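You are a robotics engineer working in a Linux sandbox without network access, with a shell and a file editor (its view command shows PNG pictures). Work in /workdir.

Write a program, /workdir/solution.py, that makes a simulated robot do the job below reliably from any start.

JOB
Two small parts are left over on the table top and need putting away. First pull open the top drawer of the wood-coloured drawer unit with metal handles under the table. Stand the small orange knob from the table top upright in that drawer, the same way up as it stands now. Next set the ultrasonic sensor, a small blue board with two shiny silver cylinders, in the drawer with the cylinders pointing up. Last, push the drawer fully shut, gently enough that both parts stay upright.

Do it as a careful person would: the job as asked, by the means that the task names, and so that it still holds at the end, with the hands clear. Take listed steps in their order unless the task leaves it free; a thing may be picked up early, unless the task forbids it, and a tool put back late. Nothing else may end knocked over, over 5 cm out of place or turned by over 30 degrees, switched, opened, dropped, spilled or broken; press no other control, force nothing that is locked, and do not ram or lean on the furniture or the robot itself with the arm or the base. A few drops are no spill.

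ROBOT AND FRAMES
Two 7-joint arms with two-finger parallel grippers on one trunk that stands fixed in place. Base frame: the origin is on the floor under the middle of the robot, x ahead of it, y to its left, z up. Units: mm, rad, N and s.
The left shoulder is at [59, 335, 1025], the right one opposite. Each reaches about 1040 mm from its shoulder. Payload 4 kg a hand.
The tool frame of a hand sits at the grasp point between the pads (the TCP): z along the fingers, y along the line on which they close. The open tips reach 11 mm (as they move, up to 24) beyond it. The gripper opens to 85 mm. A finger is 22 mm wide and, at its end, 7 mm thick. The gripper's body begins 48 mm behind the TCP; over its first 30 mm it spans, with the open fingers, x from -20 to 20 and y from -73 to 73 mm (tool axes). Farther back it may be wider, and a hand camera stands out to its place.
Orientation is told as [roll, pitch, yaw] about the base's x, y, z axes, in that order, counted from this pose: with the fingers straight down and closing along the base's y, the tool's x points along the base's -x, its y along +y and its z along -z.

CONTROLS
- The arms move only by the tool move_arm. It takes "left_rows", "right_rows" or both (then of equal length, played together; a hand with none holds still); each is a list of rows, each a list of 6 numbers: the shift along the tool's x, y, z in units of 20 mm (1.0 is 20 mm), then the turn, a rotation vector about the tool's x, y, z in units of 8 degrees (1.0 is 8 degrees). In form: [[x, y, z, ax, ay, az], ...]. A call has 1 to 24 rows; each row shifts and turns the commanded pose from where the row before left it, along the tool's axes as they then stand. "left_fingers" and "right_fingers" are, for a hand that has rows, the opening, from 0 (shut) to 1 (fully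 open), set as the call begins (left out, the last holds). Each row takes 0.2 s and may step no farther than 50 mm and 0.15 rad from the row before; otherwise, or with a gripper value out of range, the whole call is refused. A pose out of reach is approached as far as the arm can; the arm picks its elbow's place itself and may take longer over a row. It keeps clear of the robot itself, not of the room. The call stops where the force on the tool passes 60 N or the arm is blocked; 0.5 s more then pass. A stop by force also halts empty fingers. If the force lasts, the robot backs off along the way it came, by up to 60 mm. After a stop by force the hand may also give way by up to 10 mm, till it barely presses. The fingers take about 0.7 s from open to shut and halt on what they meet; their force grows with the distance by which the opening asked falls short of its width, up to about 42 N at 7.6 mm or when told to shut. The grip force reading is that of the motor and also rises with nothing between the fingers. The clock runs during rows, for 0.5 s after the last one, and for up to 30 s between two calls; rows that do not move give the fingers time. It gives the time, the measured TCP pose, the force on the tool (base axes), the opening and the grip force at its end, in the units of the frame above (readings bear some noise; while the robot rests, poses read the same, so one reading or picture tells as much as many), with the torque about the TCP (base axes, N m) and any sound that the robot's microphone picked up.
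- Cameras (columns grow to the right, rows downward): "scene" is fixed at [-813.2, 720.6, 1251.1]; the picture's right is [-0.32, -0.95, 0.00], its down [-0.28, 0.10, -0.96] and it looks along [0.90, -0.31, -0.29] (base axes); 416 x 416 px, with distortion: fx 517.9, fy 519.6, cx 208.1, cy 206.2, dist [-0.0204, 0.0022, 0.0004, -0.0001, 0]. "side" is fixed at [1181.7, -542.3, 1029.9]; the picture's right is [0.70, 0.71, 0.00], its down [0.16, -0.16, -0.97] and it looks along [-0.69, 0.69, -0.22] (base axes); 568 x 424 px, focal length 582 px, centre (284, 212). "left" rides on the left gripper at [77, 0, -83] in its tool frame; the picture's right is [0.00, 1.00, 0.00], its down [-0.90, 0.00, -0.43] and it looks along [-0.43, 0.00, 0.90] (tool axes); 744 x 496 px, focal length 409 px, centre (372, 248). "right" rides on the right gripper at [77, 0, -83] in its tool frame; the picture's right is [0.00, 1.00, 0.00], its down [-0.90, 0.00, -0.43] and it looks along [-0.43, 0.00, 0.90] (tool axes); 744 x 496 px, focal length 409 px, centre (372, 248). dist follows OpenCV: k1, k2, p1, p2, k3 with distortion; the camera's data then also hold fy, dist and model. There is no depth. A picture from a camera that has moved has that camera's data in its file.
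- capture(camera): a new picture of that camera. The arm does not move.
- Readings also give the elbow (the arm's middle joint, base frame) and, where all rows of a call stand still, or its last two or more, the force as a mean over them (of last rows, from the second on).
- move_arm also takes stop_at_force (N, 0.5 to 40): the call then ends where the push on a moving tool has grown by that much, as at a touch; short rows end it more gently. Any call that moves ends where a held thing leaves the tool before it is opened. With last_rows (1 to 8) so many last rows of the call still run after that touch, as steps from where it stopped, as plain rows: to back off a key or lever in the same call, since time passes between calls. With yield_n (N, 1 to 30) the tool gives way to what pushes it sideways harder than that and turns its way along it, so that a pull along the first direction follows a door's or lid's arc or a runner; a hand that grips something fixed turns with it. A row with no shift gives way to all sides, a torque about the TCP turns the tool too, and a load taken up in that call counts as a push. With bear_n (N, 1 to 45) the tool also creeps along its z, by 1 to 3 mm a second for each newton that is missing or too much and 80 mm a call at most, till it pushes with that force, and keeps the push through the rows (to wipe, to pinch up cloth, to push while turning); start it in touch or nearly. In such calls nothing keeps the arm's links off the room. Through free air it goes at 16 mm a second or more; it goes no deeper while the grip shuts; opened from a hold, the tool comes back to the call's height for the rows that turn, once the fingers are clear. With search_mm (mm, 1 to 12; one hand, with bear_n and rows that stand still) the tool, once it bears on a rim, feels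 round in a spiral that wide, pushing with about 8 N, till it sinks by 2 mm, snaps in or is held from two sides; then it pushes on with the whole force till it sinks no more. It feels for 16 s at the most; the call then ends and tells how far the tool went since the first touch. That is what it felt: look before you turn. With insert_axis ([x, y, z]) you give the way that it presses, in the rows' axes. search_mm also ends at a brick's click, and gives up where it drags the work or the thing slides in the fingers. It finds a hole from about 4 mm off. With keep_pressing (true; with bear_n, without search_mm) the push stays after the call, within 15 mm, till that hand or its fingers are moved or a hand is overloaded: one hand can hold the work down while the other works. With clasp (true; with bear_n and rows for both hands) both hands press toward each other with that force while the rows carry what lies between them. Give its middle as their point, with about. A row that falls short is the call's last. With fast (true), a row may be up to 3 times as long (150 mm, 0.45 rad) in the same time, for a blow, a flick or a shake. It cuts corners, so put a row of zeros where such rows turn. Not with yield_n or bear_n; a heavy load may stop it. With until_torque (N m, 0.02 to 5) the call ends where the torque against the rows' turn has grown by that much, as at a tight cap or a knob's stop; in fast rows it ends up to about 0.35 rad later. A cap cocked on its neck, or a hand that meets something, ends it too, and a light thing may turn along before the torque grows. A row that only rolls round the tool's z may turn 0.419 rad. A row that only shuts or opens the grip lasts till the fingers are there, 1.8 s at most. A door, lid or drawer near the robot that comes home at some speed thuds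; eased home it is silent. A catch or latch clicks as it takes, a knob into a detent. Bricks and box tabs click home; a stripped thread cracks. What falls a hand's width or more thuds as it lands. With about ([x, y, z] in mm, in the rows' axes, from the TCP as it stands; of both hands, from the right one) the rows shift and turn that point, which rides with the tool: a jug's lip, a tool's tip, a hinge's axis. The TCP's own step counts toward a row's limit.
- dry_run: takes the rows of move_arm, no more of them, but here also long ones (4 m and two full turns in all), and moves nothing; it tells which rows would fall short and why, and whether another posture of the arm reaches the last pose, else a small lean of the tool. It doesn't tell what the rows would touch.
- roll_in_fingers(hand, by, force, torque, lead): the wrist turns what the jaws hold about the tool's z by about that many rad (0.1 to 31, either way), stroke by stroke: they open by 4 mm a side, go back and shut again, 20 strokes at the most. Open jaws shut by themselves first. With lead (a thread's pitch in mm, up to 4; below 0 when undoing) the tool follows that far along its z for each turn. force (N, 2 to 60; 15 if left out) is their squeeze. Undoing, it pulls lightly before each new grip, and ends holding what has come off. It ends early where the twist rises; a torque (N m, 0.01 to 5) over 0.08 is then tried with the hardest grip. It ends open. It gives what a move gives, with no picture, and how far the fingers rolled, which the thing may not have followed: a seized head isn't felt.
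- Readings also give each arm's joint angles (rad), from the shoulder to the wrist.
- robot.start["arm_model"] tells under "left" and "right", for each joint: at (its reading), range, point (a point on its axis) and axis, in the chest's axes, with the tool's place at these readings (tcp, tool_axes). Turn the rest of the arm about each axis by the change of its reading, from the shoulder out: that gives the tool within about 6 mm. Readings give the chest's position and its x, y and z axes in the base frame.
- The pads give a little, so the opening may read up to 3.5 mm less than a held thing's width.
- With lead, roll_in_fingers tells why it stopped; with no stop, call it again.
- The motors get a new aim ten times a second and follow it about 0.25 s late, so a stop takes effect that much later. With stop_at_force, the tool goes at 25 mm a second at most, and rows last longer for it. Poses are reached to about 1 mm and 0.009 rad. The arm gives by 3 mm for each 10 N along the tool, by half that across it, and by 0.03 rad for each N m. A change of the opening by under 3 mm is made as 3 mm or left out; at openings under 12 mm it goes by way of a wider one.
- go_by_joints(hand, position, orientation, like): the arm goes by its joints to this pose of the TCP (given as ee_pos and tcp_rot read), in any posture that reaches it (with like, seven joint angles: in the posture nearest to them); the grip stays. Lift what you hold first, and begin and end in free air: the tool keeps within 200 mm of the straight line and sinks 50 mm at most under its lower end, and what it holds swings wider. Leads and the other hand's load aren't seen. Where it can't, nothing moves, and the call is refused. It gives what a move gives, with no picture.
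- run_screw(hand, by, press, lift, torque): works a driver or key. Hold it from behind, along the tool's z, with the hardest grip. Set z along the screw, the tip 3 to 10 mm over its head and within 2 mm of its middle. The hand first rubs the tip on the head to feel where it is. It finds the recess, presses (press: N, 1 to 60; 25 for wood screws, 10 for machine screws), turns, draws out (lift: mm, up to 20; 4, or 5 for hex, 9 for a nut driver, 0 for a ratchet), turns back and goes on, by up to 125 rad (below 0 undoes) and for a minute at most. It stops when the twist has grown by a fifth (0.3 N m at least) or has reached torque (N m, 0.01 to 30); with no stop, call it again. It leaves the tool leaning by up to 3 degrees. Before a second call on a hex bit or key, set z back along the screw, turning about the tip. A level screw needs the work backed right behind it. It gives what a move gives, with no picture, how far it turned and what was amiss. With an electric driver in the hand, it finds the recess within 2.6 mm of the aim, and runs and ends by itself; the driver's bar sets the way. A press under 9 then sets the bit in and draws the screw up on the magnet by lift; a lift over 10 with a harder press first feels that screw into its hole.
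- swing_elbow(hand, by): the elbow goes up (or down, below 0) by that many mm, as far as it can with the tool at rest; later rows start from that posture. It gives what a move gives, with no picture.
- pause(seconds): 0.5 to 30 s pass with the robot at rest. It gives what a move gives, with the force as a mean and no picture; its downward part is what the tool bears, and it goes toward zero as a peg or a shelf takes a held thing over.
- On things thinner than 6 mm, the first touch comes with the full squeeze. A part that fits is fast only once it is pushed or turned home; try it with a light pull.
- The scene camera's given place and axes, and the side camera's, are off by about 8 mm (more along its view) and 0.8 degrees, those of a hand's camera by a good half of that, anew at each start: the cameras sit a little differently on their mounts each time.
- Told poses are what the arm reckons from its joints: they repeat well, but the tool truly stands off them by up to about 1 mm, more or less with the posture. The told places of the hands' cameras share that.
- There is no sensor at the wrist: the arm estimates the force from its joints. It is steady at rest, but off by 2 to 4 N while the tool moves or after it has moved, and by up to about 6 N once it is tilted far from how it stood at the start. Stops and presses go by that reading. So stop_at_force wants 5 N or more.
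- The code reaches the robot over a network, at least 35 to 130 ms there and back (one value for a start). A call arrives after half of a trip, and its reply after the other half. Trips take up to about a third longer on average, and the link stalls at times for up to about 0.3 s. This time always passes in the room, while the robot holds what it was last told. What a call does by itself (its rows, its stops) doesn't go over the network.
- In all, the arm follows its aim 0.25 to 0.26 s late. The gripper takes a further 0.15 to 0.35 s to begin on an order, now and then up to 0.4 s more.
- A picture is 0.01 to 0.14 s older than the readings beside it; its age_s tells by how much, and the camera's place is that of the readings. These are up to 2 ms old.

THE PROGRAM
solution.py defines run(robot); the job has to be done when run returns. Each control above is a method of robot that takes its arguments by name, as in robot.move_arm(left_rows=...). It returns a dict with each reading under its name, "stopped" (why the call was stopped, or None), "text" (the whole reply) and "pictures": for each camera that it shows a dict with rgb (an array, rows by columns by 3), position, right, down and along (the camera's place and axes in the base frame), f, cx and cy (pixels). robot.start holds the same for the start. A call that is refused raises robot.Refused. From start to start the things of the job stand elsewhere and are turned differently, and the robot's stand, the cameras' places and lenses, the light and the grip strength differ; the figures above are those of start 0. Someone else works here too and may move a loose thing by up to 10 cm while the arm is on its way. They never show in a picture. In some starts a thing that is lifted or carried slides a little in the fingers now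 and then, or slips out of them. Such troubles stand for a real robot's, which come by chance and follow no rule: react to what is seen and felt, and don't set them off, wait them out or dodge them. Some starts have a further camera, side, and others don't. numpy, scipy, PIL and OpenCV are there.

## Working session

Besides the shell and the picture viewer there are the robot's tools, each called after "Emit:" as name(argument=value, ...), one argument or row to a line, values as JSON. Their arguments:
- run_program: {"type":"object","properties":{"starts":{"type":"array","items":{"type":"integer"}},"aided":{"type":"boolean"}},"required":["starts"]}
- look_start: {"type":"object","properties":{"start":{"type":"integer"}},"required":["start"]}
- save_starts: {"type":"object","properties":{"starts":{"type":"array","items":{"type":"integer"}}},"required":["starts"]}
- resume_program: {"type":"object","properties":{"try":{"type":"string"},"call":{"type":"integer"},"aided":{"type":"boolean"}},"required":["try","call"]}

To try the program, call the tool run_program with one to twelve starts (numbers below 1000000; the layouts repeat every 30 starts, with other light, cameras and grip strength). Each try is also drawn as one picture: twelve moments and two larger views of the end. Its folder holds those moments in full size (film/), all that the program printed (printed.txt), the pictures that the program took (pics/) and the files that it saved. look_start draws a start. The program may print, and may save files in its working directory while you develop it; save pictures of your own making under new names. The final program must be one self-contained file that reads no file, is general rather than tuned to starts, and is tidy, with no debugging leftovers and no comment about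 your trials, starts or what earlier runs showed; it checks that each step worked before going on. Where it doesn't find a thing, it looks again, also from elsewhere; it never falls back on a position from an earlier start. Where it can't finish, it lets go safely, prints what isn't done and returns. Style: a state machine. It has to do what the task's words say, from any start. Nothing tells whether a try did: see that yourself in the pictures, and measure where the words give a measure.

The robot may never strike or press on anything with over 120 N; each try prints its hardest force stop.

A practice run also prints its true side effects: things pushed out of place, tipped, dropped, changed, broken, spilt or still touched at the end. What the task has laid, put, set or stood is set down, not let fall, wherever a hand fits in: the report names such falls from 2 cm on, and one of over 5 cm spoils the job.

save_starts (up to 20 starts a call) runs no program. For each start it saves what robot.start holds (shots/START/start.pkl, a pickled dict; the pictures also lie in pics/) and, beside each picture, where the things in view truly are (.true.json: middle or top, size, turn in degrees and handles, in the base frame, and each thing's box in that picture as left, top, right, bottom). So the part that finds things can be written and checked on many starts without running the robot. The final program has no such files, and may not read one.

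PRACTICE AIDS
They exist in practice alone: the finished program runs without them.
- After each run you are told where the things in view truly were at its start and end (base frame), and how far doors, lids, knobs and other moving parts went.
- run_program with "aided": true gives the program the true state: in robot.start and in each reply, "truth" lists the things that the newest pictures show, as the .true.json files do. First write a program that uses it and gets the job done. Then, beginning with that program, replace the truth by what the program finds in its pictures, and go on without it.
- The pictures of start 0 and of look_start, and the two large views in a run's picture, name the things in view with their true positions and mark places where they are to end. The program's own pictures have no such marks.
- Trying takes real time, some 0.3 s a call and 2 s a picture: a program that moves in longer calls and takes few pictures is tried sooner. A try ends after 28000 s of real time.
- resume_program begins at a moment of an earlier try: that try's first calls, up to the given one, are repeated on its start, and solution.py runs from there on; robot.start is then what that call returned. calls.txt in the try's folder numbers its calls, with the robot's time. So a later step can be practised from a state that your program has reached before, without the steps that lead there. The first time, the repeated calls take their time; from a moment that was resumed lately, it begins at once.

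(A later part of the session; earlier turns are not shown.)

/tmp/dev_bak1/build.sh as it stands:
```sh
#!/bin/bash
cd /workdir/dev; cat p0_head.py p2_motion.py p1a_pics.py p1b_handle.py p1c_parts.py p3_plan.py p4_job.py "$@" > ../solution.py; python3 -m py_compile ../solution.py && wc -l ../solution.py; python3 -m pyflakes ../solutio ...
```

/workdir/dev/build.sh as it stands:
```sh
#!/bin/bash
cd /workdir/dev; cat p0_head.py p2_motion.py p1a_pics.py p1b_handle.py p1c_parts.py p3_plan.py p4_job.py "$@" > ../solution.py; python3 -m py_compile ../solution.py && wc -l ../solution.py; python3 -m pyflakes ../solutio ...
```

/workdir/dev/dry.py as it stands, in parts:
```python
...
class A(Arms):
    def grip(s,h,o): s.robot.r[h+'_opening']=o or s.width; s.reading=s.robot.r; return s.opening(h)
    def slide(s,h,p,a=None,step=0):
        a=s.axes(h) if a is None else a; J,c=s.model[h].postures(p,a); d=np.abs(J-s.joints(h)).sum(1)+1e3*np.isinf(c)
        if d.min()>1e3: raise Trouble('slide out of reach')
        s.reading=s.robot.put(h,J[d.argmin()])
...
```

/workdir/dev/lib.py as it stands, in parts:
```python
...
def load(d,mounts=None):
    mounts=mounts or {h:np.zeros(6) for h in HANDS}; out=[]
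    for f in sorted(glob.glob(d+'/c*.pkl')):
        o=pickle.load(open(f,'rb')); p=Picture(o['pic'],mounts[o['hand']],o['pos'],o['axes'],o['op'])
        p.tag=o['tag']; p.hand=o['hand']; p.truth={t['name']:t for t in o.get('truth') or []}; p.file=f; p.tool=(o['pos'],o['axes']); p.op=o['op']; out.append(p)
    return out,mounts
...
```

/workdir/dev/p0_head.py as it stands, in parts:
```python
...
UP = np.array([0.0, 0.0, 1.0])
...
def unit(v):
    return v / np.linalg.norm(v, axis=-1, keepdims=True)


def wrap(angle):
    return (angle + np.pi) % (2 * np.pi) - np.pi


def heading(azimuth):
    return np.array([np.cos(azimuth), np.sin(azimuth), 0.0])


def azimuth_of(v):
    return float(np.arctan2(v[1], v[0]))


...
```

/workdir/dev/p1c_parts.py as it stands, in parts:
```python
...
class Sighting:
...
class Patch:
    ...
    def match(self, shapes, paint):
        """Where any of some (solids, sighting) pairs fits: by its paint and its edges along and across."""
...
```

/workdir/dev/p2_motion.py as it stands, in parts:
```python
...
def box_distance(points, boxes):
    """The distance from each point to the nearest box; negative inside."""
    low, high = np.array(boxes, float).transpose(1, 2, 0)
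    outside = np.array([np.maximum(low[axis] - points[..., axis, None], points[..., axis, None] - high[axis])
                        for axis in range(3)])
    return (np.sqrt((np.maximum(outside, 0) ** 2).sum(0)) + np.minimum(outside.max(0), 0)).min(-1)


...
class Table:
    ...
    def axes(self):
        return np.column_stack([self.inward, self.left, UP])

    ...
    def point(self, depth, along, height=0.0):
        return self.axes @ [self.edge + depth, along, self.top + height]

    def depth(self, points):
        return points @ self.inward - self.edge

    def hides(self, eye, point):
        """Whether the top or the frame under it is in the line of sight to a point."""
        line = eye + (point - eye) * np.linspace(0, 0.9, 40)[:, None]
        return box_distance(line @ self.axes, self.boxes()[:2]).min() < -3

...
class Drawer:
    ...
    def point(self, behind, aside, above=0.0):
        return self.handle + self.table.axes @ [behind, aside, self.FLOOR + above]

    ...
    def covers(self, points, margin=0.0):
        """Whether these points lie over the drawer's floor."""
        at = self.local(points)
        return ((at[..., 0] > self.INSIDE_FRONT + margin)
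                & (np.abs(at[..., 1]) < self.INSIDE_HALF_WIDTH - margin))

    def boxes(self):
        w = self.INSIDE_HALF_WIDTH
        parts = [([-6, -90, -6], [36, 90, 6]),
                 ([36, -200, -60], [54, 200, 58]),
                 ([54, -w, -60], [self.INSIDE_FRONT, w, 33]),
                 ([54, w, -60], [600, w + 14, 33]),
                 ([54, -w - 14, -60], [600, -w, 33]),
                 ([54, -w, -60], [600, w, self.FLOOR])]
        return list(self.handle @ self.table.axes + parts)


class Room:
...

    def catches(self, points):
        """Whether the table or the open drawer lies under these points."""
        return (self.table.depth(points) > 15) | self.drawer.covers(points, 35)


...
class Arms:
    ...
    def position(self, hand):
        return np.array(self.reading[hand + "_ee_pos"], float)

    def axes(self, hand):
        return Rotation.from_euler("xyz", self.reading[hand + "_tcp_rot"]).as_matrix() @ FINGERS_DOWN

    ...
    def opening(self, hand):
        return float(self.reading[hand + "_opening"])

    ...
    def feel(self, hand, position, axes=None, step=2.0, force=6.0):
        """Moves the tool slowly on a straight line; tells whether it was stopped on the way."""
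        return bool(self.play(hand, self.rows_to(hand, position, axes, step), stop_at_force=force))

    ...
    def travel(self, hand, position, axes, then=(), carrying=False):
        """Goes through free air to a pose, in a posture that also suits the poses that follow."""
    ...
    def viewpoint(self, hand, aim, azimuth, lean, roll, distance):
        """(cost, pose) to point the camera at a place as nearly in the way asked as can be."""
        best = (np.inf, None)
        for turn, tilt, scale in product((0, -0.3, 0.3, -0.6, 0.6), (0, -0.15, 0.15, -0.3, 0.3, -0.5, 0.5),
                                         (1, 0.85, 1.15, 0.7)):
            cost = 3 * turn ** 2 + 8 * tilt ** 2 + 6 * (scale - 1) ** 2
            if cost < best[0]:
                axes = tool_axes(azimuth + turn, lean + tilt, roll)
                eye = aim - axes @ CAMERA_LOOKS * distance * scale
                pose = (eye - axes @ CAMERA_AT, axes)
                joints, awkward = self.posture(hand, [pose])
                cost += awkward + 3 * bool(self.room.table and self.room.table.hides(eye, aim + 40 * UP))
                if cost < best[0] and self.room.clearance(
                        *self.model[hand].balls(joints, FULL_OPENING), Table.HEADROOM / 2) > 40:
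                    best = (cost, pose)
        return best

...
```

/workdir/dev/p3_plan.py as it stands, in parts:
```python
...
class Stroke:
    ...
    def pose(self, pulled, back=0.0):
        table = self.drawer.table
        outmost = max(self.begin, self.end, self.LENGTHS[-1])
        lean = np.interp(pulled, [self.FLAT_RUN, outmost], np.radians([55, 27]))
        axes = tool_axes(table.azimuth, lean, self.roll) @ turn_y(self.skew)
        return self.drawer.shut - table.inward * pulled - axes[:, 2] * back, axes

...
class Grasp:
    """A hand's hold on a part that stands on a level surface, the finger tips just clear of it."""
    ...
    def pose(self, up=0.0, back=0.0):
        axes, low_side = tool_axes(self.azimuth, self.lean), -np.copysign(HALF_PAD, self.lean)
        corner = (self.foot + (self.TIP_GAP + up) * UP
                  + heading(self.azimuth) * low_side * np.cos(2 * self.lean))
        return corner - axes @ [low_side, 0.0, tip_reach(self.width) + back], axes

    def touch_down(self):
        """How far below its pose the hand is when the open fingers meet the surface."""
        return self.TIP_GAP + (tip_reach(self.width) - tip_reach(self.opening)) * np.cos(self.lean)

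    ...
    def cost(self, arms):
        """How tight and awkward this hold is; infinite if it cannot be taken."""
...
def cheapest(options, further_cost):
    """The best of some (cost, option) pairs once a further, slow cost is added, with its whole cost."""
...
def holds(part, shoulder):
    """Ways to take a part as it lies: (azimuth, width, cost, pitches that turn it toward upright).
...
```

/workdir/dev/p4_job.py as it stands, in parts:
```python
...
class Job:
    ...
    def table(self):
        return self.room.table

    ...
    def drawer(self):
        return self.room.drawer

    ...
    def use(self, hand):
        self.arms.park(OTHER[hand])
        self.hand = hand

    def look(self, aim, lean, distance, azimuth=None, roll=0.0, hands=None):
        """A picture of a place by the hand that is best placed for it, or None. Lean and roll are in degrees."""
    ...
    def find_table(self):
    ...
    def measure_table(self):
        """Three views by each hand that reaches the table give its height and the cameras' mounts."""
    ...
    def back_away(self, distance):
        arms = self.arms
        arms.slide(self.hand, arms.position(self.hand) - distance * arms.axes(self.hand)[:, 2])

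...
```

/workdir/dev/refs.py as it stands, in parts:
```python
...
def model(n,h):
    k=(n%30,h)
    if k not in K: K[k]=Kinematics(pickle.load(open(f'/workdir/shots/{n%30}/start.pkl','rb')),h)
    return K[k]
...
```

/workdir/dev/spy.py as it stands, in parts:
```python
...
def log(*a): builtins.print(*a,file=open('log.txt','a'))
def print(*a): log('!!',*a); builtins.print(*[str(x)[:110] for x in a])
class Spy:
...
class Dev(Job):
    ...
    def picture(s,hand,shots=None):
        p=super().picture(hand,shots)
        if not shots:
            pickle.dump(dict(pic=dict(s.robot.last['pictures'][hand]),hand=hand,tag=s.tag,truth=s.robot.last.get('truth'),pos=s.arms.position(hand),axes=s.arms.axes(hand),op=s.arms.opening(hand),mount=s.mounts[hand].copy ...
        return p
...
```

```bash
cd /workdir/dev && cat > slide.py <<'E'
import glob,re,sys
for d in sorted(glob.glob('/workdir/runs/0*_start*')):
    if int(d.split('/')[-1][:3])<int(sys.argv[1]): continue
    try: L=open(d+'/log.txt').read().split('\n')
    except: continue
    st='';ops=None;out=[]
    for l in L:
        m=re.match(r'\s+\d+ (go|mo) . ([\d.]+) \[.*?, .*?, (.*?)\].* op ([\d.]+) ([\d.]+)',l)
        if l.startswith('STATE'): st=l.split()[1]
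        if not m: continue
        z=float(m[3]);op=float(m[4]);g=float(m[5])
        if ops is None and st=='take_part' and g>15 and op>8: ops=[(op,z)]
        elif ops is not None:
            if g>5 and op>5 and 'left the tool' not in l: ops.append((op,z))
            else:
                o=[a for a,b in ops]; out.append(f"{o[0]:.1f}"+(f"->{o}" if max(o)-min(o)>0.5 else '')+('X' if 'left the tool' in l else f'(dz{(ops[-1][1]-ops[0][1]+135)%270-135:.0f})')); ops=None
    if out: print(d[14:],' '.join(out))
E
python3 slide.py 10; python3 - <<'E'
import json,glob
f=glob.glob('/workdir/shots/2/pics/*left*.true.json')+glob.glob('/workdir/shots/2/pics/*right*.true.json')
for x in f:
    for t in json.load(open(x)) if isinstance(json.load(open(x)),list) else json.load(open(x)).get('things',[]):
        if 'knob' in t['name'] or 'sensor' in t['name']: print(t)
E
```

```text
010_start6 19.6(dz0) 16.3X
010_start7 19.9X 19.9(dz1) 19.2->[19.2, 19.2, 18.9, 16.4, 16.4, 16.4, 16.4, 16.1](dz4)
011_start10 19.6(dz28) 20.0(dz-71) 43.2(dz28)
011_start12 19.9(dz28)
011_start15 20.0(dz27)
012_start19 20.2(dz2) 20.2(dz-7) 19.4(dz-1) 20.2(dz-0) 15.8(dz16) 20.5(dz0) 20.9(dz0) 20.5(dz0)
012_start22 19.5X 20.1->[20.1, 20.1, 20.1, 19.5, 19.5, 19.5](dz-5) 19.5X 19.5(dz3) 43.7->[43.7, 43.7, 43.7, 42.5, 42.5, 42.5](dz-4) 45.0(dz19) 45.0(dz-5) 45.0(dz0)
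013_start10 43.6(dz0) 44.9(dz-2) 43.6(dz-2) 44.9(dz-2)
013_start13 43.2->[43.2, 43.2, 43.5, 41.5, 41.5, 41.5](dz1) 16.5(dz0) 44.7(dz-4) 43.5(dz-1) 44.7(dz-2)
013_start16 15.6(dz2) 43.6->[43.6, 43.6, 42.0, 42.0, 42.0, 42.0](dz4) 41.6(dz1) 44.8X
013_start21 19.2(dz0) 41.6(dz-3) 44.8(dz-2) 41.6(dz-2) 44.8(dz-3)
014_start30 19.6X 20.0(dz1) 42.0X 43.2->[43.2, 43.2, 43.2, 43.2, 43.2, 42.0, 42.0, 42.0, 42.0](dz1)
014_start31 19.6(dz1) 20.0(dz0)
014_start33 19.6(dz0) 43.2(dz0)
014_start35 20.0(dz0) 42.0(dz0)
014_start37 20.1X 19.8X 19.8(dz0) 16.0X 43.7(dz125)
014_start38 19.5(dz1) 19.1->[19.1, 19.1, 16.4]X 44.7(dz-4) 44.7(dz0)
014_start58 20.2(dz0) 43.6(dz-0)
014_start59 20.0(dz1) 42.0(dz0)
015_start42 20.0X 19.6(dz-63) 19.6X 19.6X 20.0X 19.6X 19.6(dz-6) 19.2(dz37) 16.0X 43.6->[43.6, 43.6, 42.0, 42.0, 42.0](dz-119) 42.4(dz-46) 44.8(dz5) 44.8(dz-3) 16.0(dz-0) 44.8(dz-3)
015_start43 19.6(dz-56) 42.0(dz10) 43.1(dz40) 43.1(dz40) 42.0(dz-0)
015_start44 19.6(dz-35) 20.1(dz-91) 19.6(dz-106) 15.1X 15.1X 15.1(dz-1) 19.6(dz-4) 15.6X 44.9X 44.9X
015_start47 19.5(dz8) 19.5(dz-77) 15.4(dz0) 19.5(dz-4) 15.7(dz-41) 44.8(dz0) 45.1(dz-3) 16.0(dz0) 44.8(dz-3)
015_start49 20.1(dz-100) 19.5(dz-114) 16.5->[16.5, 16.5, 16.5, 16.5, 16.5, 15.8](dz0) 44.9(dz-2)
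016_start32 19.6(dz132) 19.6(dz91) 15.2(dz-0) 19.6(dz-5) 19.2->[19.2, 19.2, 18.9, 18.9, 18.9, 15.6, 15.6, 15.6](dz-104)
016_start34 20.0(dz-82) 20.0(dz-0) 20.0(dz0) 20.0(dz-4) 42.0(dz133)
016_start39 19.6X 20.0(dz-5) 14.8(dz-0) 20.0(dz-4) 42.4(dz-65) 43.6->[43.6, 43.6, 44.0, 44.0, 42.0, 42.0](dz-86)
016_start41 19.9(dz-104) 19.9(dz0) 19.6(dz-5) 43.0->[43.0, 42.7, 41.6, 41.6, 41.6, 41.6, 41.6, 41.6, 41.6, 41.6](dz-90) 19.2(dz-125)
016_start46 20.0(dz118) 19.6(dz-104) 20.0->[20.0, 20.0, 18.8, 16.0, 16.0, 16.0](dz-52) 48.0X
017_start60 20.2(dz0) 43.6->[43.6, 43.6, 43.2, 42.1, 42.1, 42.1, 42.1, 42.1, 42.1](dz1)
017_start61 19.7(dz1) 41.5(dz1)
017_start62 19.6(dz0) 19.6(dz0)
017_start63 19.5(dz0) 42.0(dz0)
017_start64 20.0(dz0) 43.2->[43.2, 43.2, 43.2, 42.0]X
017_start65 19.8(dz0) 41.9(dz0)
017_start66 19.6(dz1) 15.6(dz0)
017_start67 20.2X 19.4(dz0) 20.2X 43.2->[43.2, 43.2, 43.2, 42.1, 42.1, 42.1](dz1)
017_start68 19.7(dz0) 42.8(dz0)
017_start69 19.6(dz1) 44.8->[44.8, 44.8, 43.3, 43.3, 43.3, 43.3, 42.0, 42.0, 42.0](dz4)
017_start70 19.5(dz0) 43.7(dz0)
017_start71 20.1(dz0) 20.1->[20.1, 20.1, 19.4, 19.4, 19.4, 19.4, 19.4, 19.4, 19.4](dz0)
018_start72 20.0(dz1) 44.8->[44.8, 44.8, 43.6, 43.6, 43.6, 43.6, 43.6, 43.6, 43.6, 43.6, 43.6, 43.6, 42.0, 42.0, 42.0](dz1) 43.2(dz0) 43.6(dz-0) 42.0(dz0) 44.4(dz0) 44.4(dz-0) 42.0(dz0) 42.0(dz0) 42.0(dz0) 42.0(dz0) 44.4(dz0) 43.2(dz0) 19.2(dz0) 18.0->[18.0, 18.0, 16.8, 16.8, 16.8, 16.8](dz1)
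018_start89 19.9(dz0) 42.0(dz0)
019_start72 20.0(dz1) 43.6(dz1)
019_start95 20.0(dz0) 44.8->[44.8, 44.8, 44.8, 43.5, 43.5, 43.5, 43.5, 43.5, 43.5, 43.5, 43.5](dz0)
019_start97 20.0X 20.0X 19.6(dz-0) 20.4(dz0)
020_start32 19.6(dz14) 20.0(dz0) 20.0(dz0) 20.0(dz0) 20.0(dz-2) 20.0->[20.0, 20.0, 20.0, 15.6, 15.6, 15.6, 15.6, 15.6](dz-30) 16.4(dz-1) 44.9(dz-2)
020_start46 20.0X 20.0(dz-2) 14.8(dz3) 20.0(dz-4) 15.5(dz-50)
020_start50 19.9(dz-50) 19.7X 19.9(dz-2) 15.1X 19.9(dz-6) 41.5(dz-14)
020_start53 20.0(dz-73) 15.1(dz-1) 20.0(dz34) 15.1(dz0) 20.0(dz-2) 43.2->[43.2, 43.2, 43.2, 43.2, 41.9, 41.9, 41.9, 41.9](dz13) 41.9(dz-63) 19.6(dz36)
020_start55 20.0X 19.5(dz-2) 20.0X 20.0(dz-6) 20.0(dz-1) 20.3X 20.0(dz38) 19.5(dz-43) 20.0(dz-44) 20.0X 20.0(dz-5) 43.2(dz-41) 18.7->[18.7, 16.9]X 42.1X 15.1(dz-49) 45.5->[45.5, 45.5, 44.7, 44.7, 44.7, 44.7](dz1) 46.0X 29.1(dz1) 44.7X 46.3X 45.2(dz0) 45.5(dz3) 46.0X 42.1(dz-48)
020_start57 19.6(dz116) 19.6(dz-33) 19.6(dz-38) 20.1(dz-6) 43.5(dz-57) 28.4(dz0) 28.4(dz0) 29.9(dz-0) 46.1(dz0) 45.2(dz-0) 45.2(dz4)
021_start102 20.1(dz0) 20.1->[20.1, 20.1, 19.5, 20.1, 20.1, 19.5, 19.5](dz0)
021_start103 19.7(dz0) 15.7(dz1)
021_start104 19.5(dz0) 20.5(dz-0)
021_start105 20.0(dz1) 43.5(dz0)
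021_start106 20.1(dz1) 16.3(dz0)
021_start107 19.6(dz0) 18.8->[18.8, 18.4, 16.0, 16.0, 16.0, 16.0](dz1)
021_start108 19.6(dz0) 43.3(dz0)
021_start109 20.0(dz0) 16.8(dz0)
021_start110 19.6(dz0) 44.0(dz0)
021_start111 20.1(dz0) 15.6(dz0)
021_start112 19.6(dz0) 41.6X 43.9->[43.9, 42.0, 42.0, 42.0, 42.0](dz1)
021_start113 19.9(dz0) 44.1(dz0)
022_start114 20.2(dz0) 42.1(dz0)
022_start115 20.0(dz0) 19.1(dz0)
022_start116 20.0(dz1) 41.6(dz0)
022_start117 19.6X 20.0(dz-0) 43.6(dz0)
022_start118 20.1(dz0) 43.7(dz-0)
022_start119 20.0(dz0) 43.2(dz0)
022_start120 19.7(dz0) 43.5(dz0)
022_start121 19.7(dz1) 43.7(dz0)
022_start125 20.0(dz0) 43.1X
022_start127 20.0(dz0)
022_start128 19.5(dz1) 44.1(dz0)
022_start135 20.0(dz1) 44.4->[44.4, 44.4, 43.6, 43.6]X 42.0(dz0)
023_start122 19.5(dz0) 20.1X
023_start124 20.0(dz1) 43.2(dz1)
023_start138 19.5(dz0) 42.1X
023_start142 19.5(dz0) 41.9(dz0)
023_start149 20.0X 19.7(dz3) 43.5->[43.5, 43.5, 43.5, 43.5, 42.0, 42.0](dz2)
023_start150 19.6(dz0) 42.0(dz5)
023_start151 19.7(dz2) 42.1(dz1)
023_start155 20.0X 20.0X
023_start157 20.0X 19.6(dz-0) 15.9X 28.5(dz0) 45.5X 45.5X 15.9X 15.9(dz0) 44.8X 44.8X 15.9(dz-0)
023_start158 19.6X 19.9(dz3) 19.9(dz-0) 19.9(dz-4) 43.1->[43.1, 43.1, 42.8, 42.8, 42.0, 42.0, 42.0](dz2)
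023_start165 20.0(dz0) 43.5(dz0)
023_start187 20.1(dz0) 43.7(dz1)
{'name': 'spare knob', 'centre': [692.0, -191.0, 767.0], 'size': [20.0, 20.0, 15.0], 'yaw': -56.0, 'tilt': 0, 'foot_top_z': [760.0, 775.0]}
{'name': 'ultrasonic sensor', 'centre': [872.0, -14.0, 768.0], 'size': [28.0, 45.0, 16.0], 'yaw': 118.0, 'tilt': 0, 'foot_top_z': [760.0, 776.0]}
{'name': 'spare knob', 'centre': [692.0, -191.0, 767.0], 'size': [20.0, 20.0, 15.0], 'yaw': -56.0, 'tilt': 0, 'foot_top_z': [760.0, 775.0], 'box': [555, 297, 577, 318]}
{'name': 'ultrasonic sensor', 'centre': [872.0, -14.0, 768.0], 'size': [28.0, 45.0, 16.0], 'yaw': 118.0, 'tilt': 0, 'foot_top_z': [760.0, 776.0], 'box': [659, 409, 685, 442]}
```

```bash
cd /workdir && ls runs/023_start122; sed -n 70,82p runs/023_start122/calls.txt | cut -c1-330; cat runs/023_start122/printed.txt
```

```text
c00_measure_table.pkl
c01_measure_table.pkl
c02_measure_table.pkl
c03_measure_table.pkl
c04_measure_table.pkl
c05_measure_table.pkl
c06_find_handle.pkl
c07_find_handle.pkl
c08_find_part.pkl
c09_approach_part.pkl
c10_approach_part.pkl
c11_check_parts.pkl
c12_find_part.pkl
c13_approach_part.pkl
c14_approach_part.pkl
c15_find_part.pkl
c16_find_part.pkl
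c17_find_part.pkl
c18_find_part.pkl
c19_find_part.pkl
c20_find_part.pkl
c21_find_part.pkl
c22_find_part.pkl
c23_find_part.pkl
c24_find_part.pkl
c25_find_part.pkl
c26_find_part.pkl
c27_find_part.pkl
c28_find_part.pkl
c29_find_part.pkl
c30_find_part.pkl
c31_find_part.pkl
calls.txt
film
film.png
log.txt
pics
printed.txt
solution.py
70 213.4 s go_by_joints
71 213.4 s capture
72 221.9 s go_by_joints
73 222.0 s capture
74 230.7 s go_by_joints
75 230.8 s capture
76 239.0 s go_by_joints
77 241.1 s go_by_joints
78 241.1 s capture
79 251.4 s go_by_joints
80 255.2 s go_by_joints
81 255.3 s capture
82 273.3 s go_by_joints
carry_part: stopped (right hand): the held thing left the tool; the commanded pose is now the measured one
The sensor is nowhere to be seen.
Not done: putting the sensor away, shutting the drawer.
```

```bash
cd /workdir/dev && cat > sq.py <<'E'
SHORT=SHORT_VALUE
def print(*a): log('!!',*a)
def run(robot):
    r=Spy(robot); j=Dev(r); a=j.arms
    j.find_table(); j.measure_table(); T=j.table; out=[]
    def true(part):
        t=[t for t in r.truth or [] if part.name in t['name']]
        return t[0] if t else None
    last={p.name:None for p in j.parts}
    for k in range(10):
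        part=j.parts[k%2]
        try:
            t=None
            for aim in ([last[part.name]] if last[part.name] is not None else [])+[T.point(130,T.ahead+d) for d in (0,-300,300)]:
                j.look(aim,25,380); t=true(part)
                if t: break
            if not t or t['tilt']>5 or t['centre'][2]<750: continue
            foot=np.array([*t['centre'][:2],T.top]); last[part.name]=foot
            part.seen=Sighting(foot,1,np.radians(t['yaw']))
            across=part.depth and (k//2)%3!=2
            opts=[(0.2*abs(wrap(az-azimuth_of(foot-a.model[h].shoulder)))+abs(l-.44)*3,Grasp(h,foot,az,l,w,w+30)) for h in j.hands for az,w,c,_ in holds(part,a.model[h].shoulder) if bool(c)==bool(across) for l in np.radians([15,25,35])]
            g=cheapest(opts,lambda g:g.cost(a))[1]
            if not g: continue
            j.use(g.hand); h=g.hand; a.grip(h,g.opening); a.travel(h,*g.pose(back=110),then=[g.pose()]); a.slide(h,*g.pose(up=8,back=8)); 
            a.feel(h,*g.pose(up=-24),step=2.2); height=a.position(h)[2]-g.pose()[0][2]+g.touch_down(); a.slide(h,*g.pose(up=height))
            w=a.grip(h,0)
            if SHORT: a.grip(h,min(w,{20:20,43:42,18:16}[int(g.width)])-SHORT)
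            F=a.reading[h+'_grip_force']; t0=a.reading['time_s']; slip=False
            try:
                a.slide(h,*g.pose(up=40),step=10)
                p,ax=g.pose(up=40); p=p+T.inward*max(0,110-T.depth(foot)); a.slide(h,p,ax,step=8)
                for i in range(4):
                    for s in (1,-1): a.slide(h,p+s*T.left*30,ax,step=6)
                a.slide(h,*g.pose(up=40),step=8);a.slide(h,*g.pose(up=8),step=8); a.feel(h,*g.pose(up=-10),step=2.2); a.grip(h,a.opening(h)+18)
            except Trouble as e: slip='left the tool' in str(e) or str(e)
            at=a.position(h); dt=a.reading['time_s']-t0; op=a.opening(h),a.reading[h+'_grip_force']; a.grip(h,60); j.back_away(110); j.picture(h); t=true(part)
            d=t and np.array(t['centre'])-at
            out.append(f"{part.name[0]}{w:.0f} F{F:.0f} "+(f"SLIP t{dt:.0f} op{op} off {t and (round(d@heading(g.azimuth)),round(d@heading(g.azimuth+np.pi/2)),round(d[2]),t['tilt'])}" if slip is True else str(slip or 'ok')))
        except (Trouble,robot.Refused) as e: log('ERR',e)
    open('res.txt','w').write('\n'.join(out)+'\n')
E
sed 's/SHORT_VALUE/0/' sq.py > sq0.py; ./build.sh spy.py sq0.py
```

```text
1644 ../solution.py
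```

Emit:
run_program(
  starts=[157,155,122,149],
  aided=true,
)

```text
start 157: the program ran to its end; ended at 611 s after 278 calls; force stops 0; side effects: none; picture: runs/024_start157/film.png
truly, at the start (base frame, mm): top pedestal drawer middle [971.0, 236.0, 503.0], slid to 0.0 (shut 0.0, open 455.0); spare knob middle [707.0, 303.0, 767.0], turned -159.0 degrees; ultrasonic sensor middle [661.0, 108.0, 768.0], turned -26.0 degrees; steel parts dish middle [767.0, 435.0, 781.0], turned -45.0 degrees; cross screwdriver middle [710.0, 562.0, 775.0], turned 41.0 degrees; soldering tile middle [905.0, 319.0, 763.0], turned -43.0 degrees; cell tester middle [631.0, 606.0, 776.0], turned -45.0 degrees
truly, at the end (base frame, mm): top pedestal drawer middle [971.0, 236.0, 503.0], slid to 0.0 (shut 0.0, open 455.0); spare knob middle [708.0, 302.0, 767.0], turned -170.0 degrees; ultrasonic sensor middle [694.0, 122.0, 768.0], turned -67.0 degrees; pliers middle [945.0, 1.0, 768.0], turned 25.0 degrees; 9 volt battery middle [412.0, 799.0, 768.0], turned -45.0 degrees; solder wire middle [968.0, 209.0, 780.0], turned to 0.0 degrees (shut 0.0, open 70.0); soldering tile middle [905.0, 319.0, 763.0], turned -43.0 degrees; wire offcut middle [757.0, 429.0, 775.0], turned -59.0 degrees; AA battery middle [382.0, 824.0, 767.0], turned 45.0 degrees; wire offcut middle [767.0, 435.0, 775.0], turned -47.0 degrees; steel parts dish middle [767.0, 435.0, 781.0], turned -45.0 degrees; wire offcut middle [778.0, 442.0, 775.0], turned -35.0 degrees; cell tester middle [631.0, 606.0, 776.0], turned -45.0 degrees; solder reel middle [988.0, 245.0, 773.0], turned -45.0 degrees; servo middle [524.0, 821.0, 766.0], turned -45.0 degrees; motor shield middle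 [425.0, 900.0, 770.0], turned -45.0 degrees
truly, parts that move: top pedestal drawer slides from 0 (shut) to 455 (open) mm: 0 at the start, 0 to 0 on the way, 0 at the end; ribbon end turns from 0 (shut) to 75 (open) degrees: -0 at the start, -0 to -0 on the way, -0 at the end; ribbon end turns from 0 (shut) to 75 (open) degrees: -0 at the start, -0 to -0 on the way, -0 at the end; ribbon end turns from 0 (shut) to 75 (open) degrees: 0 at the start, 0 to 0 on the way, 0 at the end; sprung contact slides from 0 (shut) to 3 (open) mm: 0 at the start, 0 to 0 on the way, 0 at the end; test key slides from 0 (shut) to 3 (open) mm: -0 at the start, -0 to -0 on the way, -0 at the end; ribbon span turns from 0 (shut) to 75 (open) degrees: -0.8 at the start, -0.8 to -0.8 on the way, -0.8 at the end; ribbon span turns from 0 (shut) to 75 (open) degrees: -0.7 at the start, -0.7 to -0.7 on the way, -0.7 at the end

start 155: the program ran to its end; ended at 553 s after 267 calls; force stops 0; side effects: none; picture: runs/024_start155/film.png
truly, at the start (base frame, mm): top pedestal drawer middle [903.0, -70.0, 503.0], slid to 0.0 (shut 0.0, open 455.0); spare knob middle [817.0, 77.0, 767.0], turned -175.0 degrees; ultrasonic sensor middle [674.0, -36.0, 768.0], turned 46.0 degrees; sponge middle [660.0, -360.0, 776.0]; pliers middle [718.0, -217.0, 768.0], turned -20.0 degrees; kitchen scale tare button middle [754.0, -405.0, 779.0], slid to -0.0 (shut 0.0, open 2.0); kitchen scale middle [840.0, -350.0, 769.0], turned -90.0 degrees; wire offcut middle [888.0, 218.0, 775.0], turned -104.0 degrees; steel parts dish middle [900.0, 215.0, 781.0], turned -90.0 degrees
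truly, at the end (base frame, mm): top pedestal drawer middle [903.0, -70.0, 503.0], slid to 0.0 (shut 0.0, open 455.0); spare knob middle [818.0, 78.0, 767.0], turned 174.0 degrees; ultrasonic sensor middle [686.0, 64.0, 768.0], turned 68.0 degrees; soldering tile middle [915.0, 35.0, 763.0], turned -88.0 degrees; steel parts dish middle [900.0, 215.0, 781.0], turned -90.0 degrees; pliers middle [718.0, -217.0, 768.0], turned -20.0 degrees; solder reel middle [922.0, -76.0, 773.0], turned -90.0 degrees; cross screwdriver middle [950.0, 345.0, 775.0], turned -4.0 degrees; fume fan switch middle [1047.0, -13.0, 780.0], turned to 11.0 degrees (shut 11.0, open -11.0); speed dial middle [1052.0, 225.0, 818.0], turned to -120.0 degrees (shut -120.0, open 120.0)
truly, parts that move: top pedestal drawer slides from 0 (shut) to 455 (open) mm: 0 at the start, 0 to 0 on the way, 0 at the end; kitchen scale tare button slides from 0 (shut) to 2 (open) mm: -0 at the start, -0 to -0 on the way, -0 at the end; test key slides from 0 (shut) to 3 (open) mm: -0 at the start, -0 to -0 on the way, -0 at the end; sprung contact slides from 0 (shut) to 3 (open) mm: 0 at the start, 0 to 0 on the way, 0 at the end; servo dial turns from -120 (shut) to 120 (open) degrees: -120 at the start, -120 to -120 on the way, -120 at the end; solder wire turns from 0 (shut) to 70 (open) degrees: 0 at the start, 0 to 0 on the way, 0 at the end; fume fan switch turns from 11 (shut) to -11 (open) degrees: 11 at the start, 11 to 11 on the way, 11 at the end; speed dial turns from -120 (shut) to 120 (open) degrees: -120 at the start, -120 to -120 on the way, -120 at the end

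start 122: the program ran to its end; ended at 509 s after 247 calls; force stops 0; side effects: none; picture: runs/024_start122/film.png
truly, at the start (base frame, mm): top pedestal drawer middle [1003.0, -220.0, 503.0], slid to 0.0 (shut 0.0, open 455.0); spare knob middle [692.0, -191.0, 767.0], turned -56.0 degrees; ultrasonic sensor middle [872.0, -13.0, 768.0], turned 118.0 degrees; sponge middle [760.0, -510.0, 776.0]; pliers middle [818.0, -367.0, 768.0], turned -20.0 degrees
truly, at the end (base frame, mm): top pedestal drawer middle [1003.0, -220.0, 503.0], slid to 0.0 (shut 0.0, open 455.0); spare knob middle [771.0, -190.0, 767.0], turned -47.0 degrees; ultrasonic sensor middle [869.0, 7.0, 768.0], turned 120.0 degrees; wire offcut middle [988.0, 68.0, 775.0], turned -104.0 degrees; wire offcut middle [1000.0, 65.0, 775.0], turned -92.0 degrees; steel parts dish middle [1000.0, 65.0, 781.0], turned -90.0 degrees; wire offcut middle [1012.0, 62.0, 775.0], turned -80.0 degrees; soldering tile middle [1015.0, -115.0, 763.0], turned -88.0 degrees; solder reel middle [1022.0, -226.0, 773.0], turned -90.0 degrees; cross screwdriver middle [1050.0, 195.0, 775.0], turned -4.0 degrees; pliers middle [818.0, -367.0, 768.0], turned -20.0 degrees; test key middle [1006.0, 256.0, 783.0], slid to -0.0 (shut 0.0, open 3.0); speed dial middle [1152.0, 75.0, 818.0], turned to -120.0 degrees (shut -120.0, open 120.0); fume fan switch middle [1147.0, -163.0, 780.0], turned to 11.0 degrees (shut 11.0, open -11.0); fan rotor middle [1181.0, -118.0, 844.0], turned to 0.0 degrees (shut 0.0, open 360.0); servo dial middle [1152.0, 133.0, 818.0], turned to -120.0 degrees (shut -120.0, open 120.0)
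truly, parts that move: top pedestal drawer slides from 0 (shut) to 455 (open) mm: 0 at the start, 0 to 0 on the way, 0 at the end; sprung contact slides from 0 (shut) to 3 (open) mm: 0 at the start, 0 to 0 on the way, 0 at the end; test key slides from 0 (shut) to 3 (open) mm: -0 at the start, -0 to -0 on the way, -0 at the end; ribbon end turns from 0 (shut) to 75 (open) degrees: -0 at the start, -0 to -0 on the way, -0 at the end; ribbon end turns from 0 (shut) to 75 (open) degrees: -0 at the start, -0 to -0 on the way, -0 at the end; ribbon span turns from 0 (shut) to 75 (open) degrees: -0.8 at the start, -0.8 to -0.8 on the way, -0.8 at the end; ribbon span turns from 0 (shut) to 75 (open) degrees: -0.7 at the start, -0.7 to -0.7 on the way, -0.7 at the end; ribbon span turns from 0 (shut) to 75 (open) degrees: 0.7 at the start, 0.7 to 0.7 on the way, 0.7 at the end

start 149: the program ran to its end; ended at 454 s after 228 calls; force stops 0; side effects: range sensor tipped; picture: runs/024_start149/film.png
truly, at the start (base frame, mm): top pedestal drawer middle [865.0, 624.0, 503.0], slid to 0.0 (shut 0.0, open 455.0); spare knob middle [507.0, 788.0, 767.0], turned 96.0 degrees; ultrasonic sensor middle [732.0, 477.0, 768.0], turned 118.0 degrees
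truly, at the end (base frame, mm): top pedestal drawer middle [865.0, 624.0, 503.0], slid to 0.0 (shut 0.0, open 455.0); spare knob middle [508.0, 787.0, 767.0], turned 84.0 degrees; ultrasonic sensor middle [751.0, 455.0, 768.0], turned -40.0 degrees; pliers middle [838.0, 389.0, 768.0], turned 25.0 degrees; solder wire middle [862.0, 598.0, 780.0], turned to 0.0 degrees (shut 0.0, open 70.0); solder reel middle [882.0, 634.0, 773.0], turned -45.0 degrees; soldering tile middle [799.0, 707.0, 763.0], turned -43.0 degrees; sponge middle [898.0, 247.0, 776.0]; soldering iron middle [1008.0, 683.0, 807.0], turned 45.0 degrees; kitchen scale middle [1018.0, 382.0, 769.0], turned -45.0 degrees; iron cord middle [1005.0, 610.0, 769.0]; wire offcut middle [651.0, 817.0, 775.0], turned -59.0 degrees; wire offcut middle [661.0, 824.0, 775.0], turned -47.0 degrees; steel parts dish middle [661.0, 824.0, 781.0], turned -45.0 degrees; wire offcut middle [672.0, 830.0, 775.0], turned -35.0 degrees; kitchen scale tare button middle [996.0, 282.0, 779.0], slid to -0.0 (shut 0.0, open 2.0)
truly, parts that move: top pedestal drawer slides from 0 (shut) to 455 (open) mm: 0 at the start, 0 to 0 on the way, 0 at the end; test key slides from 0 (shut) to 3 (open) mm: -0 at the start, -0 to -0 on the way, -0 at the end; run key slides from 0 (shut) to 3 (open) mm: -0 at the start, -0 to -0 on the way, -0 at the end; speed dial turns from -120 (shut) to 120 (open) degrees: -120 at the start, -120 to -120 on the way, -120 at the end; solder wire turns from 0 (shut) to 70 (open) degrees: 0 at the start, 0 to 0 on the way, 0 at the end; kitchen scale tare button slides from 0 (shut) to 2 (open) mm: -0 at the start, -0 to -0 on the way, -0 at the end; servo dial turns from -120 (shut) to 120 (open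) degrees: -120 at the start, -120 to -120 on the way, -120 at the end; drive tester switch turns from 11 (shut) to -11 (open) degrees: 11 at the start, 11 to 11 on the way, 11 at the end
```

```bash
cd /workdir && for d in runs/024_*; do echo $d; cat $d/res.txt; done; cd dev; sed 's/SHORT_VALUE/2.5/' sq.py > sq0.py; ./build.sh spy.py sq0.py
```

```text
runs/024_start122
k20 F38 the left hand fell short of its aim
s16 F39 ok
k20 F39 ok
s20 F39 ok
k20 F39 ok
k20 F39 ok
s16 F39 ok
k20 F39 ok
s16 F38 ok
runs/024_start149
k20 F28 ok
s20 F28 SLIP t6 op(0.0, 22.9) off (-5, 61, -62, 0)
k20 F28 ok
s19 F28 ok
k20 F28 ok
s42 F28 SLIP t17 op(30.7, 0.0) off (8, -4, -60, 0)
k20 F28 ok
s16 F28 SLIP t17 op(0.0, 21.2) off (9, -21, -62, 180)
k20 F28 ok
runs/024_start155
k20 F29 ok
s16 F29 SLIP t10 op(0.0, 23.1) off (-12, 2, -63, 0)
k20 F29 ok
s16 F29 SLIP t11 op(0.0, 23.5) off (-28, 16, -63, 0)
k20 F29 ok
s44 F28 ok
k20 F29 ok
s20 F28 SLIP t27 op(0.0, 18.6) off (5, 11, -34, 0)
k20 F29 ok
s16 F29 ok
runs/024_start157
k20 F42 ok
s20 F42 ok
k20 F42 ok
s16 F42 SLIP t19 op(0.0, 33.6) off (5, 6, -62, 0)
k20 F41 ok
s44 F41 SLIP t15 op(23.7, 1.9) off (26, -4, -60, 0)
k20 F41 ok
s0 F33 ok
k20 F42 ok
s16 F42 ok
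1644 ../solution.py
```

Emit:
run_program(
  starts=[157,155,149],
  aided=true,
)

```text
start 157: the program ran to its end; ended at 405 s after 191 calls; force stops 0; side effects: range sensor tipped; picture: runs/025_start157/film.png
truly, at the start (base frame, mm): top pedestal drawer middle [971.0, 236.0, 503.0], slid to 0.0 (shut 0.0, open 455.0); spare knob middle [707.0, 303.0, 767.0], turned -159.0 degrees; ultrasonic sensor middle [661.0, 108.0, 768.0], turned -26.0 degrees; steel parts dish middle [767.0, 435.0, 781.0], turned -45.0 degrees; cross screwdriver middle [710.0, 562.0, 775.0], turned 41.0 degrees; soldering tile middle [905.0, 319.0, 763.0], turned -43.0 degrees; cell tester middle [631.0, 606.0, 776.0], turned -45.0 degrees
truly, at the end (base frame, mm): top pedestal drawer middle [971.0, 236.0, 503.0], slid to 0.0 (shut 0.0, open 455.0); spare knob middle [711.0, 303.0, 767.0], turned -170.0 degrees; ultrasonic sensor middle [701.0, 166.0, 768.0], turned 58.0 degrees; wire offcut middle [757.0, 429.0, 775.0], turned -59.0 degrees; pliers middle [945.0, 1.0, 768.0], turned 25.0 degrees; wire offcut middle [767.0, 435.0, 775.0], turned -47.0 degrees; steel parts dish middle [767.0, 435.0, 781.0], turned -45.0 degrees; soldering tile middle [905.0, 319.0, 763.0], turned -43.0 degrees
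truly, parts that move: top pedestal drawer slides from 0 (shut) to 455 (open) mm: 0 at the start, 0 to 0 on the way, 0 at the end; ribbon end turns from 0 (shut) to 75 (open) degrees: -0 at the start, -0 to -0 on the way, -0 at the end; ribbon end turns from 0 (shut) to 75 (open) degrees: -0 at the start, -0 to -0 on the way, -0 at the end; ribbon end turns from 0 (shut) to 75 (open) degrees: 0 at the start, 0 to 0 on the way, 0 at the end; sprung contact slides from 0 (shut) to 3 (open) mm: 0 at the start, 0 to 0 on the way, 0 at the end; test key slides from 0 (shut) to 3 (open) mm: -0 at the start, -0 to -0 on the way, -0 at the end; ribbon span turns from 0 (shut) to 75 (open) degrees: -0.8 at the start, -0.8 to -0.8 on the way, -0.8 at the end; ribbon span turns from 0 (shut) to 75 (open) degrees: -0.7 at the start, -0.7 to -0.7 on the way, -0.7 at the end

start 155: the program ran to its end; ended at 291 s after 140 calls; force stops 0; side effects: range sensor tipped; spare knob tipped; picture: runs/025_start155/film.png
truly, at the start (base frame, mm): top pedestal drawer middle [903.0, -70.0, 503.0], slid to 0.0 (shut 0.0, open 455.0); spare knob middle [817.0, 77.0, 767.0], turned -175.0 degrees; ultrasonic sensor middle [674.0, -36.0, 768.0], turned 46.0 degrees; sponge middle [660.0, -360.0, 776.0]; pliers middle [718.0, -217.0, 768.0], turned -20.0 degrees; kitchen scale tare button middle [754.0, -405.0, 779.0], slid to -0.0 (shut 0.0, open 2.0); kitchen scale middle [840.0, -350.0, 769.0], turned -90.0 degrees; wire offcut middle [888.0, 218.0, 775.0], turned -104.0 degrees; steel parts dish middle [900.0, 215.0, 781.0], turned -90.0 degrees
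truly, at the end (base frame, mm): top pedestal drawer middle [903.0, -70.0, 503.0], slid to 0.0 (shut 0.0, open 455.0); spare knob middle [791.0, 52.0, 767.0], turned 47.0 degrees; ultrasonic sensor middle [683.0, -22.0, 773.0], turned -84.0 degrees; pliers middle [718.0, -217.0, 768.0], turned -20.0 degrees; solder wire middle [882.0, -87.0, 780.0], turned to 0.0 degrees (shut 0.0, open 70.0); solder reel middle [922.0, -76.0, 773.0], turned -90.0 degrees; soldering tile middle [915.0, 35.0, 763.0], turned -88.0 degrees; sponge middle [660.0, -360.0, 776.0]; steel parts dish middle [900.0, 215.0, 781.0], turned -90.0 degrees
truly, parts that move: top pedestal drawer slides from 0 (shut) to 455 (open) mm: 0 at the start, 0 to 0 on the way, 0 at the end; kitchen scale tare button slides from 0 (shut) to 2 (open) mm: -0 at the start, -0 to -0 on the way, -0 at the end; test key slides from 0 (shut) to 3 (open) mm: -0 at the start, -0 to -0 on the way, -0 at the end; sprung contact slides from 0 (shut) to 3 (open) mm: 0 at the start, 0 to 0 on the way, 0 at the end; servo dial turns from -120 (shut) to 120 (open) degrees: -120 at the start, -120 to -120 on the way, -120 at the end; solder wire turns from 0 (shut) to 70 (open) degrees: 0 at the start, 0 to 0 on the way, 0 at the end; fume fan switch turns from 11 (shut) to -11 (open) degrees: 11 at the start, 11 to 11 on the way, 11 at the end; speed dial turns from -120 (shut) to 120 (open) degrees: -120 at the start, -120 to -120 on the way, -120 at the end

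start 149: the program ran to its end; ended at 332 s after 174 calls; force stops 0; side effects: range sensor tipped; picture: runs/025_start149/film.png
truly, at the start (base frame, mm): top pedestal drawer middle [865.0, 624.0, 503.0], slid to 0.0 (shut 0.0, open 455.0); spare knob middle [507.0, 788.0, 767.0], turned 96.0 degrees; ultrasonic sensor middle [732.0, 477.0, 768.0], turned 118.0 degrees
truly, at the end (base frame, mm): top pedestal drawer middle [865.0, 624.0, 503.0], slid to 0.0 (shut 0.0, open 455.0); spare knob middle [502.0, 797.0, 767.0], turned 84.0 degrees; ultrasonic sensor middle [704.0, 432.0, 773.0], turned -9.0 degrees; pliers middle [838.0, 389.0, 768.0], turned 25.0 degrees; sponge middle [898.0, 247.0, 776.0]; solder wire middle [862.0, 598.0, 780.0], turned to 0.0 degrees (shut 0.0, open 70.0); solder reel middle [882.0, 634.0, 773.0], turned -45.0 degrees; kitchen scale middle [1018.0, 382.0, 769.0], turned -45.0 degrees; soldering tile middle [799.0, 707.0, 763.0], turned -43.0 degrees
truly, parts that move: top pedestal drawer slides from 0 (shut) to 455 (open) mm: 0 at the start, 0 to 0 on the way, 0 at the end; solder wire turns from 0 (shut) to 70 (open) degrees: 0 at the start, 0 to 0 on the way, 0 at the end; test key slides from 0 (shut) to 3 (open) mm: -0 at the start, -0 to -0 on the way, -0 at the end; run key slides from 0 (shut) to 3 (open) mm: -0 at the start, -0 to -0 on the way, -0 at the end; speed dial turns from -120 (shut) to 120 (open) degrees: -120 at the start, -120 to -120 on the way, -120 at the end; kitchen scale tare button slides from 0 (shut) to 2 (open) mm: -0 at the start, -0 to -0 on the way, -0 at the end; servo dial turns from -120 (shut) to 120 (open) degrees: -120 at the start, -120 to -120 on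 the way, -120 at the end; drive tester switch turns from 11 (shut) to -11 (open) degrees: 11 at the start, 11 to 11 on the way, 11 at the end
```

```bash
cd /workdir && for d in runs/025_*; do echo $d; cat $d/res.txt; done
```

```text
runs/025_start149
k20 F17 SLIP t5 op(17.1, 0.1) off (8, -1, -63, 0)
s16 F17 SLIP t2 op(13.6, 0.0) off (-58, -68, -62, 0)
k20 F17 ok
s16 F16 SLIP t22 op(13.3, 0.1) off (-31, 6, -57, 101)
k20 F17 ok
k20 F17 SLIP t1 op(17.1, 0.0) off (9, -3, -63, 0)
k20 F17 ok
runs/025_start155
k20 F18 ok
s16 F17 SLIP t20 op(12.8, 0.1) off (11, -2, -57, 101)
k20 F18 ok
k20 F17 SLIP t25 op(17.3, 0.0) off (-17, -6, -62, 180)
runs/025_start157
k20 F20 ok
s16 F22 SLIP t11 op(12.6, 0.1) off (-10, 4, -62, 180)
k20 F22 ok
k20 F22 ok
k20 F22 ok
k20 F22 ok
```

```bash
cd /workdir/dev && python3 - <<'E'
s=open('p2_motion.py').read()
s=s.replace('''    def boxes(self):
        w = self.INSIDE_HALF_WIDTH
''','''    def hides(self, eye, foot):
        """Whether a wall is in the line of sight to a small thing that lies at this place on the floor."""
        line = foot + unit(eye - foot) * np.arange(0.0, 200.0, 5.0)[:, None]
        gaps = box_distance(line @ self.table.axes, self.boxes()[1:5])
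        return self.covers(foot) and gaps.min() < min(10, gaps[0] - 1)

    def boxes(self):
        """The handle, the front, the three walls in reach and the floor, in the table's axes."""
        w = self.INSIDE_HALF_WIDTH
''')
s=s.replace('''    def catches(self, points):''','''    def hides(self, eye, aim):
        return bool(self.table and self.table.hides(eye, aim + 40 * UP) or self.drawer and self.drawer.hides(eye, aim))

    def catches(self, points):''')
s=s.replace('''                cost += awkward + 3 * bool(self.room.table and self.room.table.hides(eye, aim + 40 * UP))
''','''                cost += awkward + 3 * self.room.hides(eye, aim)
''')
open('p2_motion.py','w').write(s)
E
./build.sh spy.py; sed -n '/left the tool/,$p' ../runs/023_start155/log.txt | grep -v -E "^\s+[0-9]+ (go|mo)" | cut -c1-150 | head -90
```

```text
1614 ../solution.py
   cpu 5.5
!! carry_part: stopped (left hand): the held thing left the tool; the commanded pose is now the measured one
STATE recover 
   cpu 0.0
STATE find_part 
   pic 11
   spot knob [513. -70. 490.] ([504.0, -17.0, 489.6], 0.49, 140, 'side', 90)
   pic 12
   spot knob [504. -17. 490.] ([505.0, -21.0, 489.6], 0.53, 140, 'side', 90)
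   cpu 2.6
STATE plan_part 
   cpu 4.5
STATE approach_part ('left', [505.0, -21.0, 490.0], 320, 10, 20, 'gap', 7)
   cpu 1.1
STATE take_part 
   cpu 0.0
STATE carry_part 
   cpu 1.9
!! carry_part: stopped (left hand): the held thing left the tool; the commanded pose is now the measured one
STATE recover 
   cpu 0.0
STATE find_part 
   pic 13
   spot knob [513. -70. 490.] None
   pic 14
   spot knob [ 495. -160.  490.] None
   pic 15
   spot knob [494.  20. 490.] ([593.8, 88.9, 489.6], 0.33, 290, 'side', 90)
   pic 16
   spot knob [594.  89. 490.] None
   pic 17
   spot knob [ 605. -160.  490.] None
   pic 18
   spot knob [604.  20. 490.] ([589.8, 88.4, 489.6], 0.39, 300, 'side', 90)
   spot knob [590.  88. 490.] None
   pic 19
   spot knob [732. -69. 761.] None
   pic 20
   spot knob [731. 231. 761.] None
   pic 21
   spot knob [ 733. -319.  761.] None
   pic 22
   spot knob [729. 531. 761.] None
   pic 23
   spot knob [ 495. -160.  490.] None
   pic 24
   spot knob [494.  20. 490.] ([593.8, 86.9, 489.6], 0.35, 290, 'side', 90)
   spot knob [594.  87. 490.] None
   pic 25
   spot knob [ 605. -160.  490.] None
   pic 26
   spot knob [604.  20. 490.] ([587.8, 88.4, 489.6], 0.39, 290, 'side', 90)
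   pic 27
   spot knob [588.  88. 490.] None
   pic 28
   spot knob [732. -69. 761.] None
   pic 29
   spot knob [731. 231. 761.] None
   pic 30
   spot knob [ 733. -319.  761.] None
   pic 31
   spot knob [729. 531. 761.] None
!! The knob is nowhere to be seen.
   cpu 98.2
STATE give_up 
STATE finish 
!! Not done: putting the knob away, putting the sensor away, shutting the drawer.
   cpu 0.0
   cpu 0.0
```

Emit:
run_program(
  starts=[155],
  aided=true,
)

```text
start 155: the program ran to its end; ended at 290 s after 113 calls; force stops 0; side effects: none; picture: runs/026_start155/film.png
truly, at the start (base frame, mm): top pedestal drawer middle [903.0, -70.0, 503.0], slid to 0.0 (shut 0.0, open 455.0); spare knob middle [817.0, 77.0, 767.0], turned -175.0 degrees; ultrasonic sensor middle [674.0, -36.0, 768.0], turned 46.0 degrees; sponge middle [660.0, -360.0, 776.0]; pliers middle [718.0, -217.0, 768.0], turned -20.0 degrees; kitchen scale tare button middle [754.0, -405.0, 779.0], slid to -0.0 (shut 0.0, open 2.0); kitchen scale middle [840.0, -350.0, 769.0], turned -90.0 degrees; wire offcut middle [888.0, 218.0, 775.0], turned -104.0 degrees; steel parts dish middle [900.0, 215.0, 781.0], turned -90.0 degrees
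truly, at the end (base frame, mm): top pedestal drawer middle [903.0, -70.0, 503.0], slid to -0.0 (shut 0.0, open 455.0); spare knob middle [813.0, -145.0, 498.0], turned 138.0 degrees; ultrasonic sensor middle [828.0, 0.0, 498.0], turned -36.0 degrees
truly, parts that move: top pedestal drawer slides from 0 (shut) to 455 (open) mm: 0 at the start, 0 to 277.2 on the way, -0 at the end; kitchen scale tare button slides from 0 (shut) to 2 (open) mm: -0 at the start, -0 to -0 on the way, -0 at the end; solder wire turns from 0 (shut) to 70 (open) degrees: 0 at the start, 0 to 0 on the way, 0 at the end; run key slides from 0 (shut) to 3 (open) mm: -0 at the start, -0 to -0 on the way, -0 at the end; speed dial turns from -120 (shut) to 120 (open) degrees: -120 at the start, -120 to -120 on the way, -120 at the end; servo dial turns from -120 (shut) to 120 (open) degrees: -120 at the start, -120 to -120 on the way, -120 at the end; solder wire turns from 0 (shut) to 70 (open) degrees: 0 at the start, 0 to 0 on the way, 0 at the end; solder wire turns from 0 (shut) to 70 (open) degrees: 0 at the start, 0 to 0 on the way, 0 at the end
carry_part: stopped (right hand): the held thing left the tool; the commanded pose is now the measured one
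The job is done.
```

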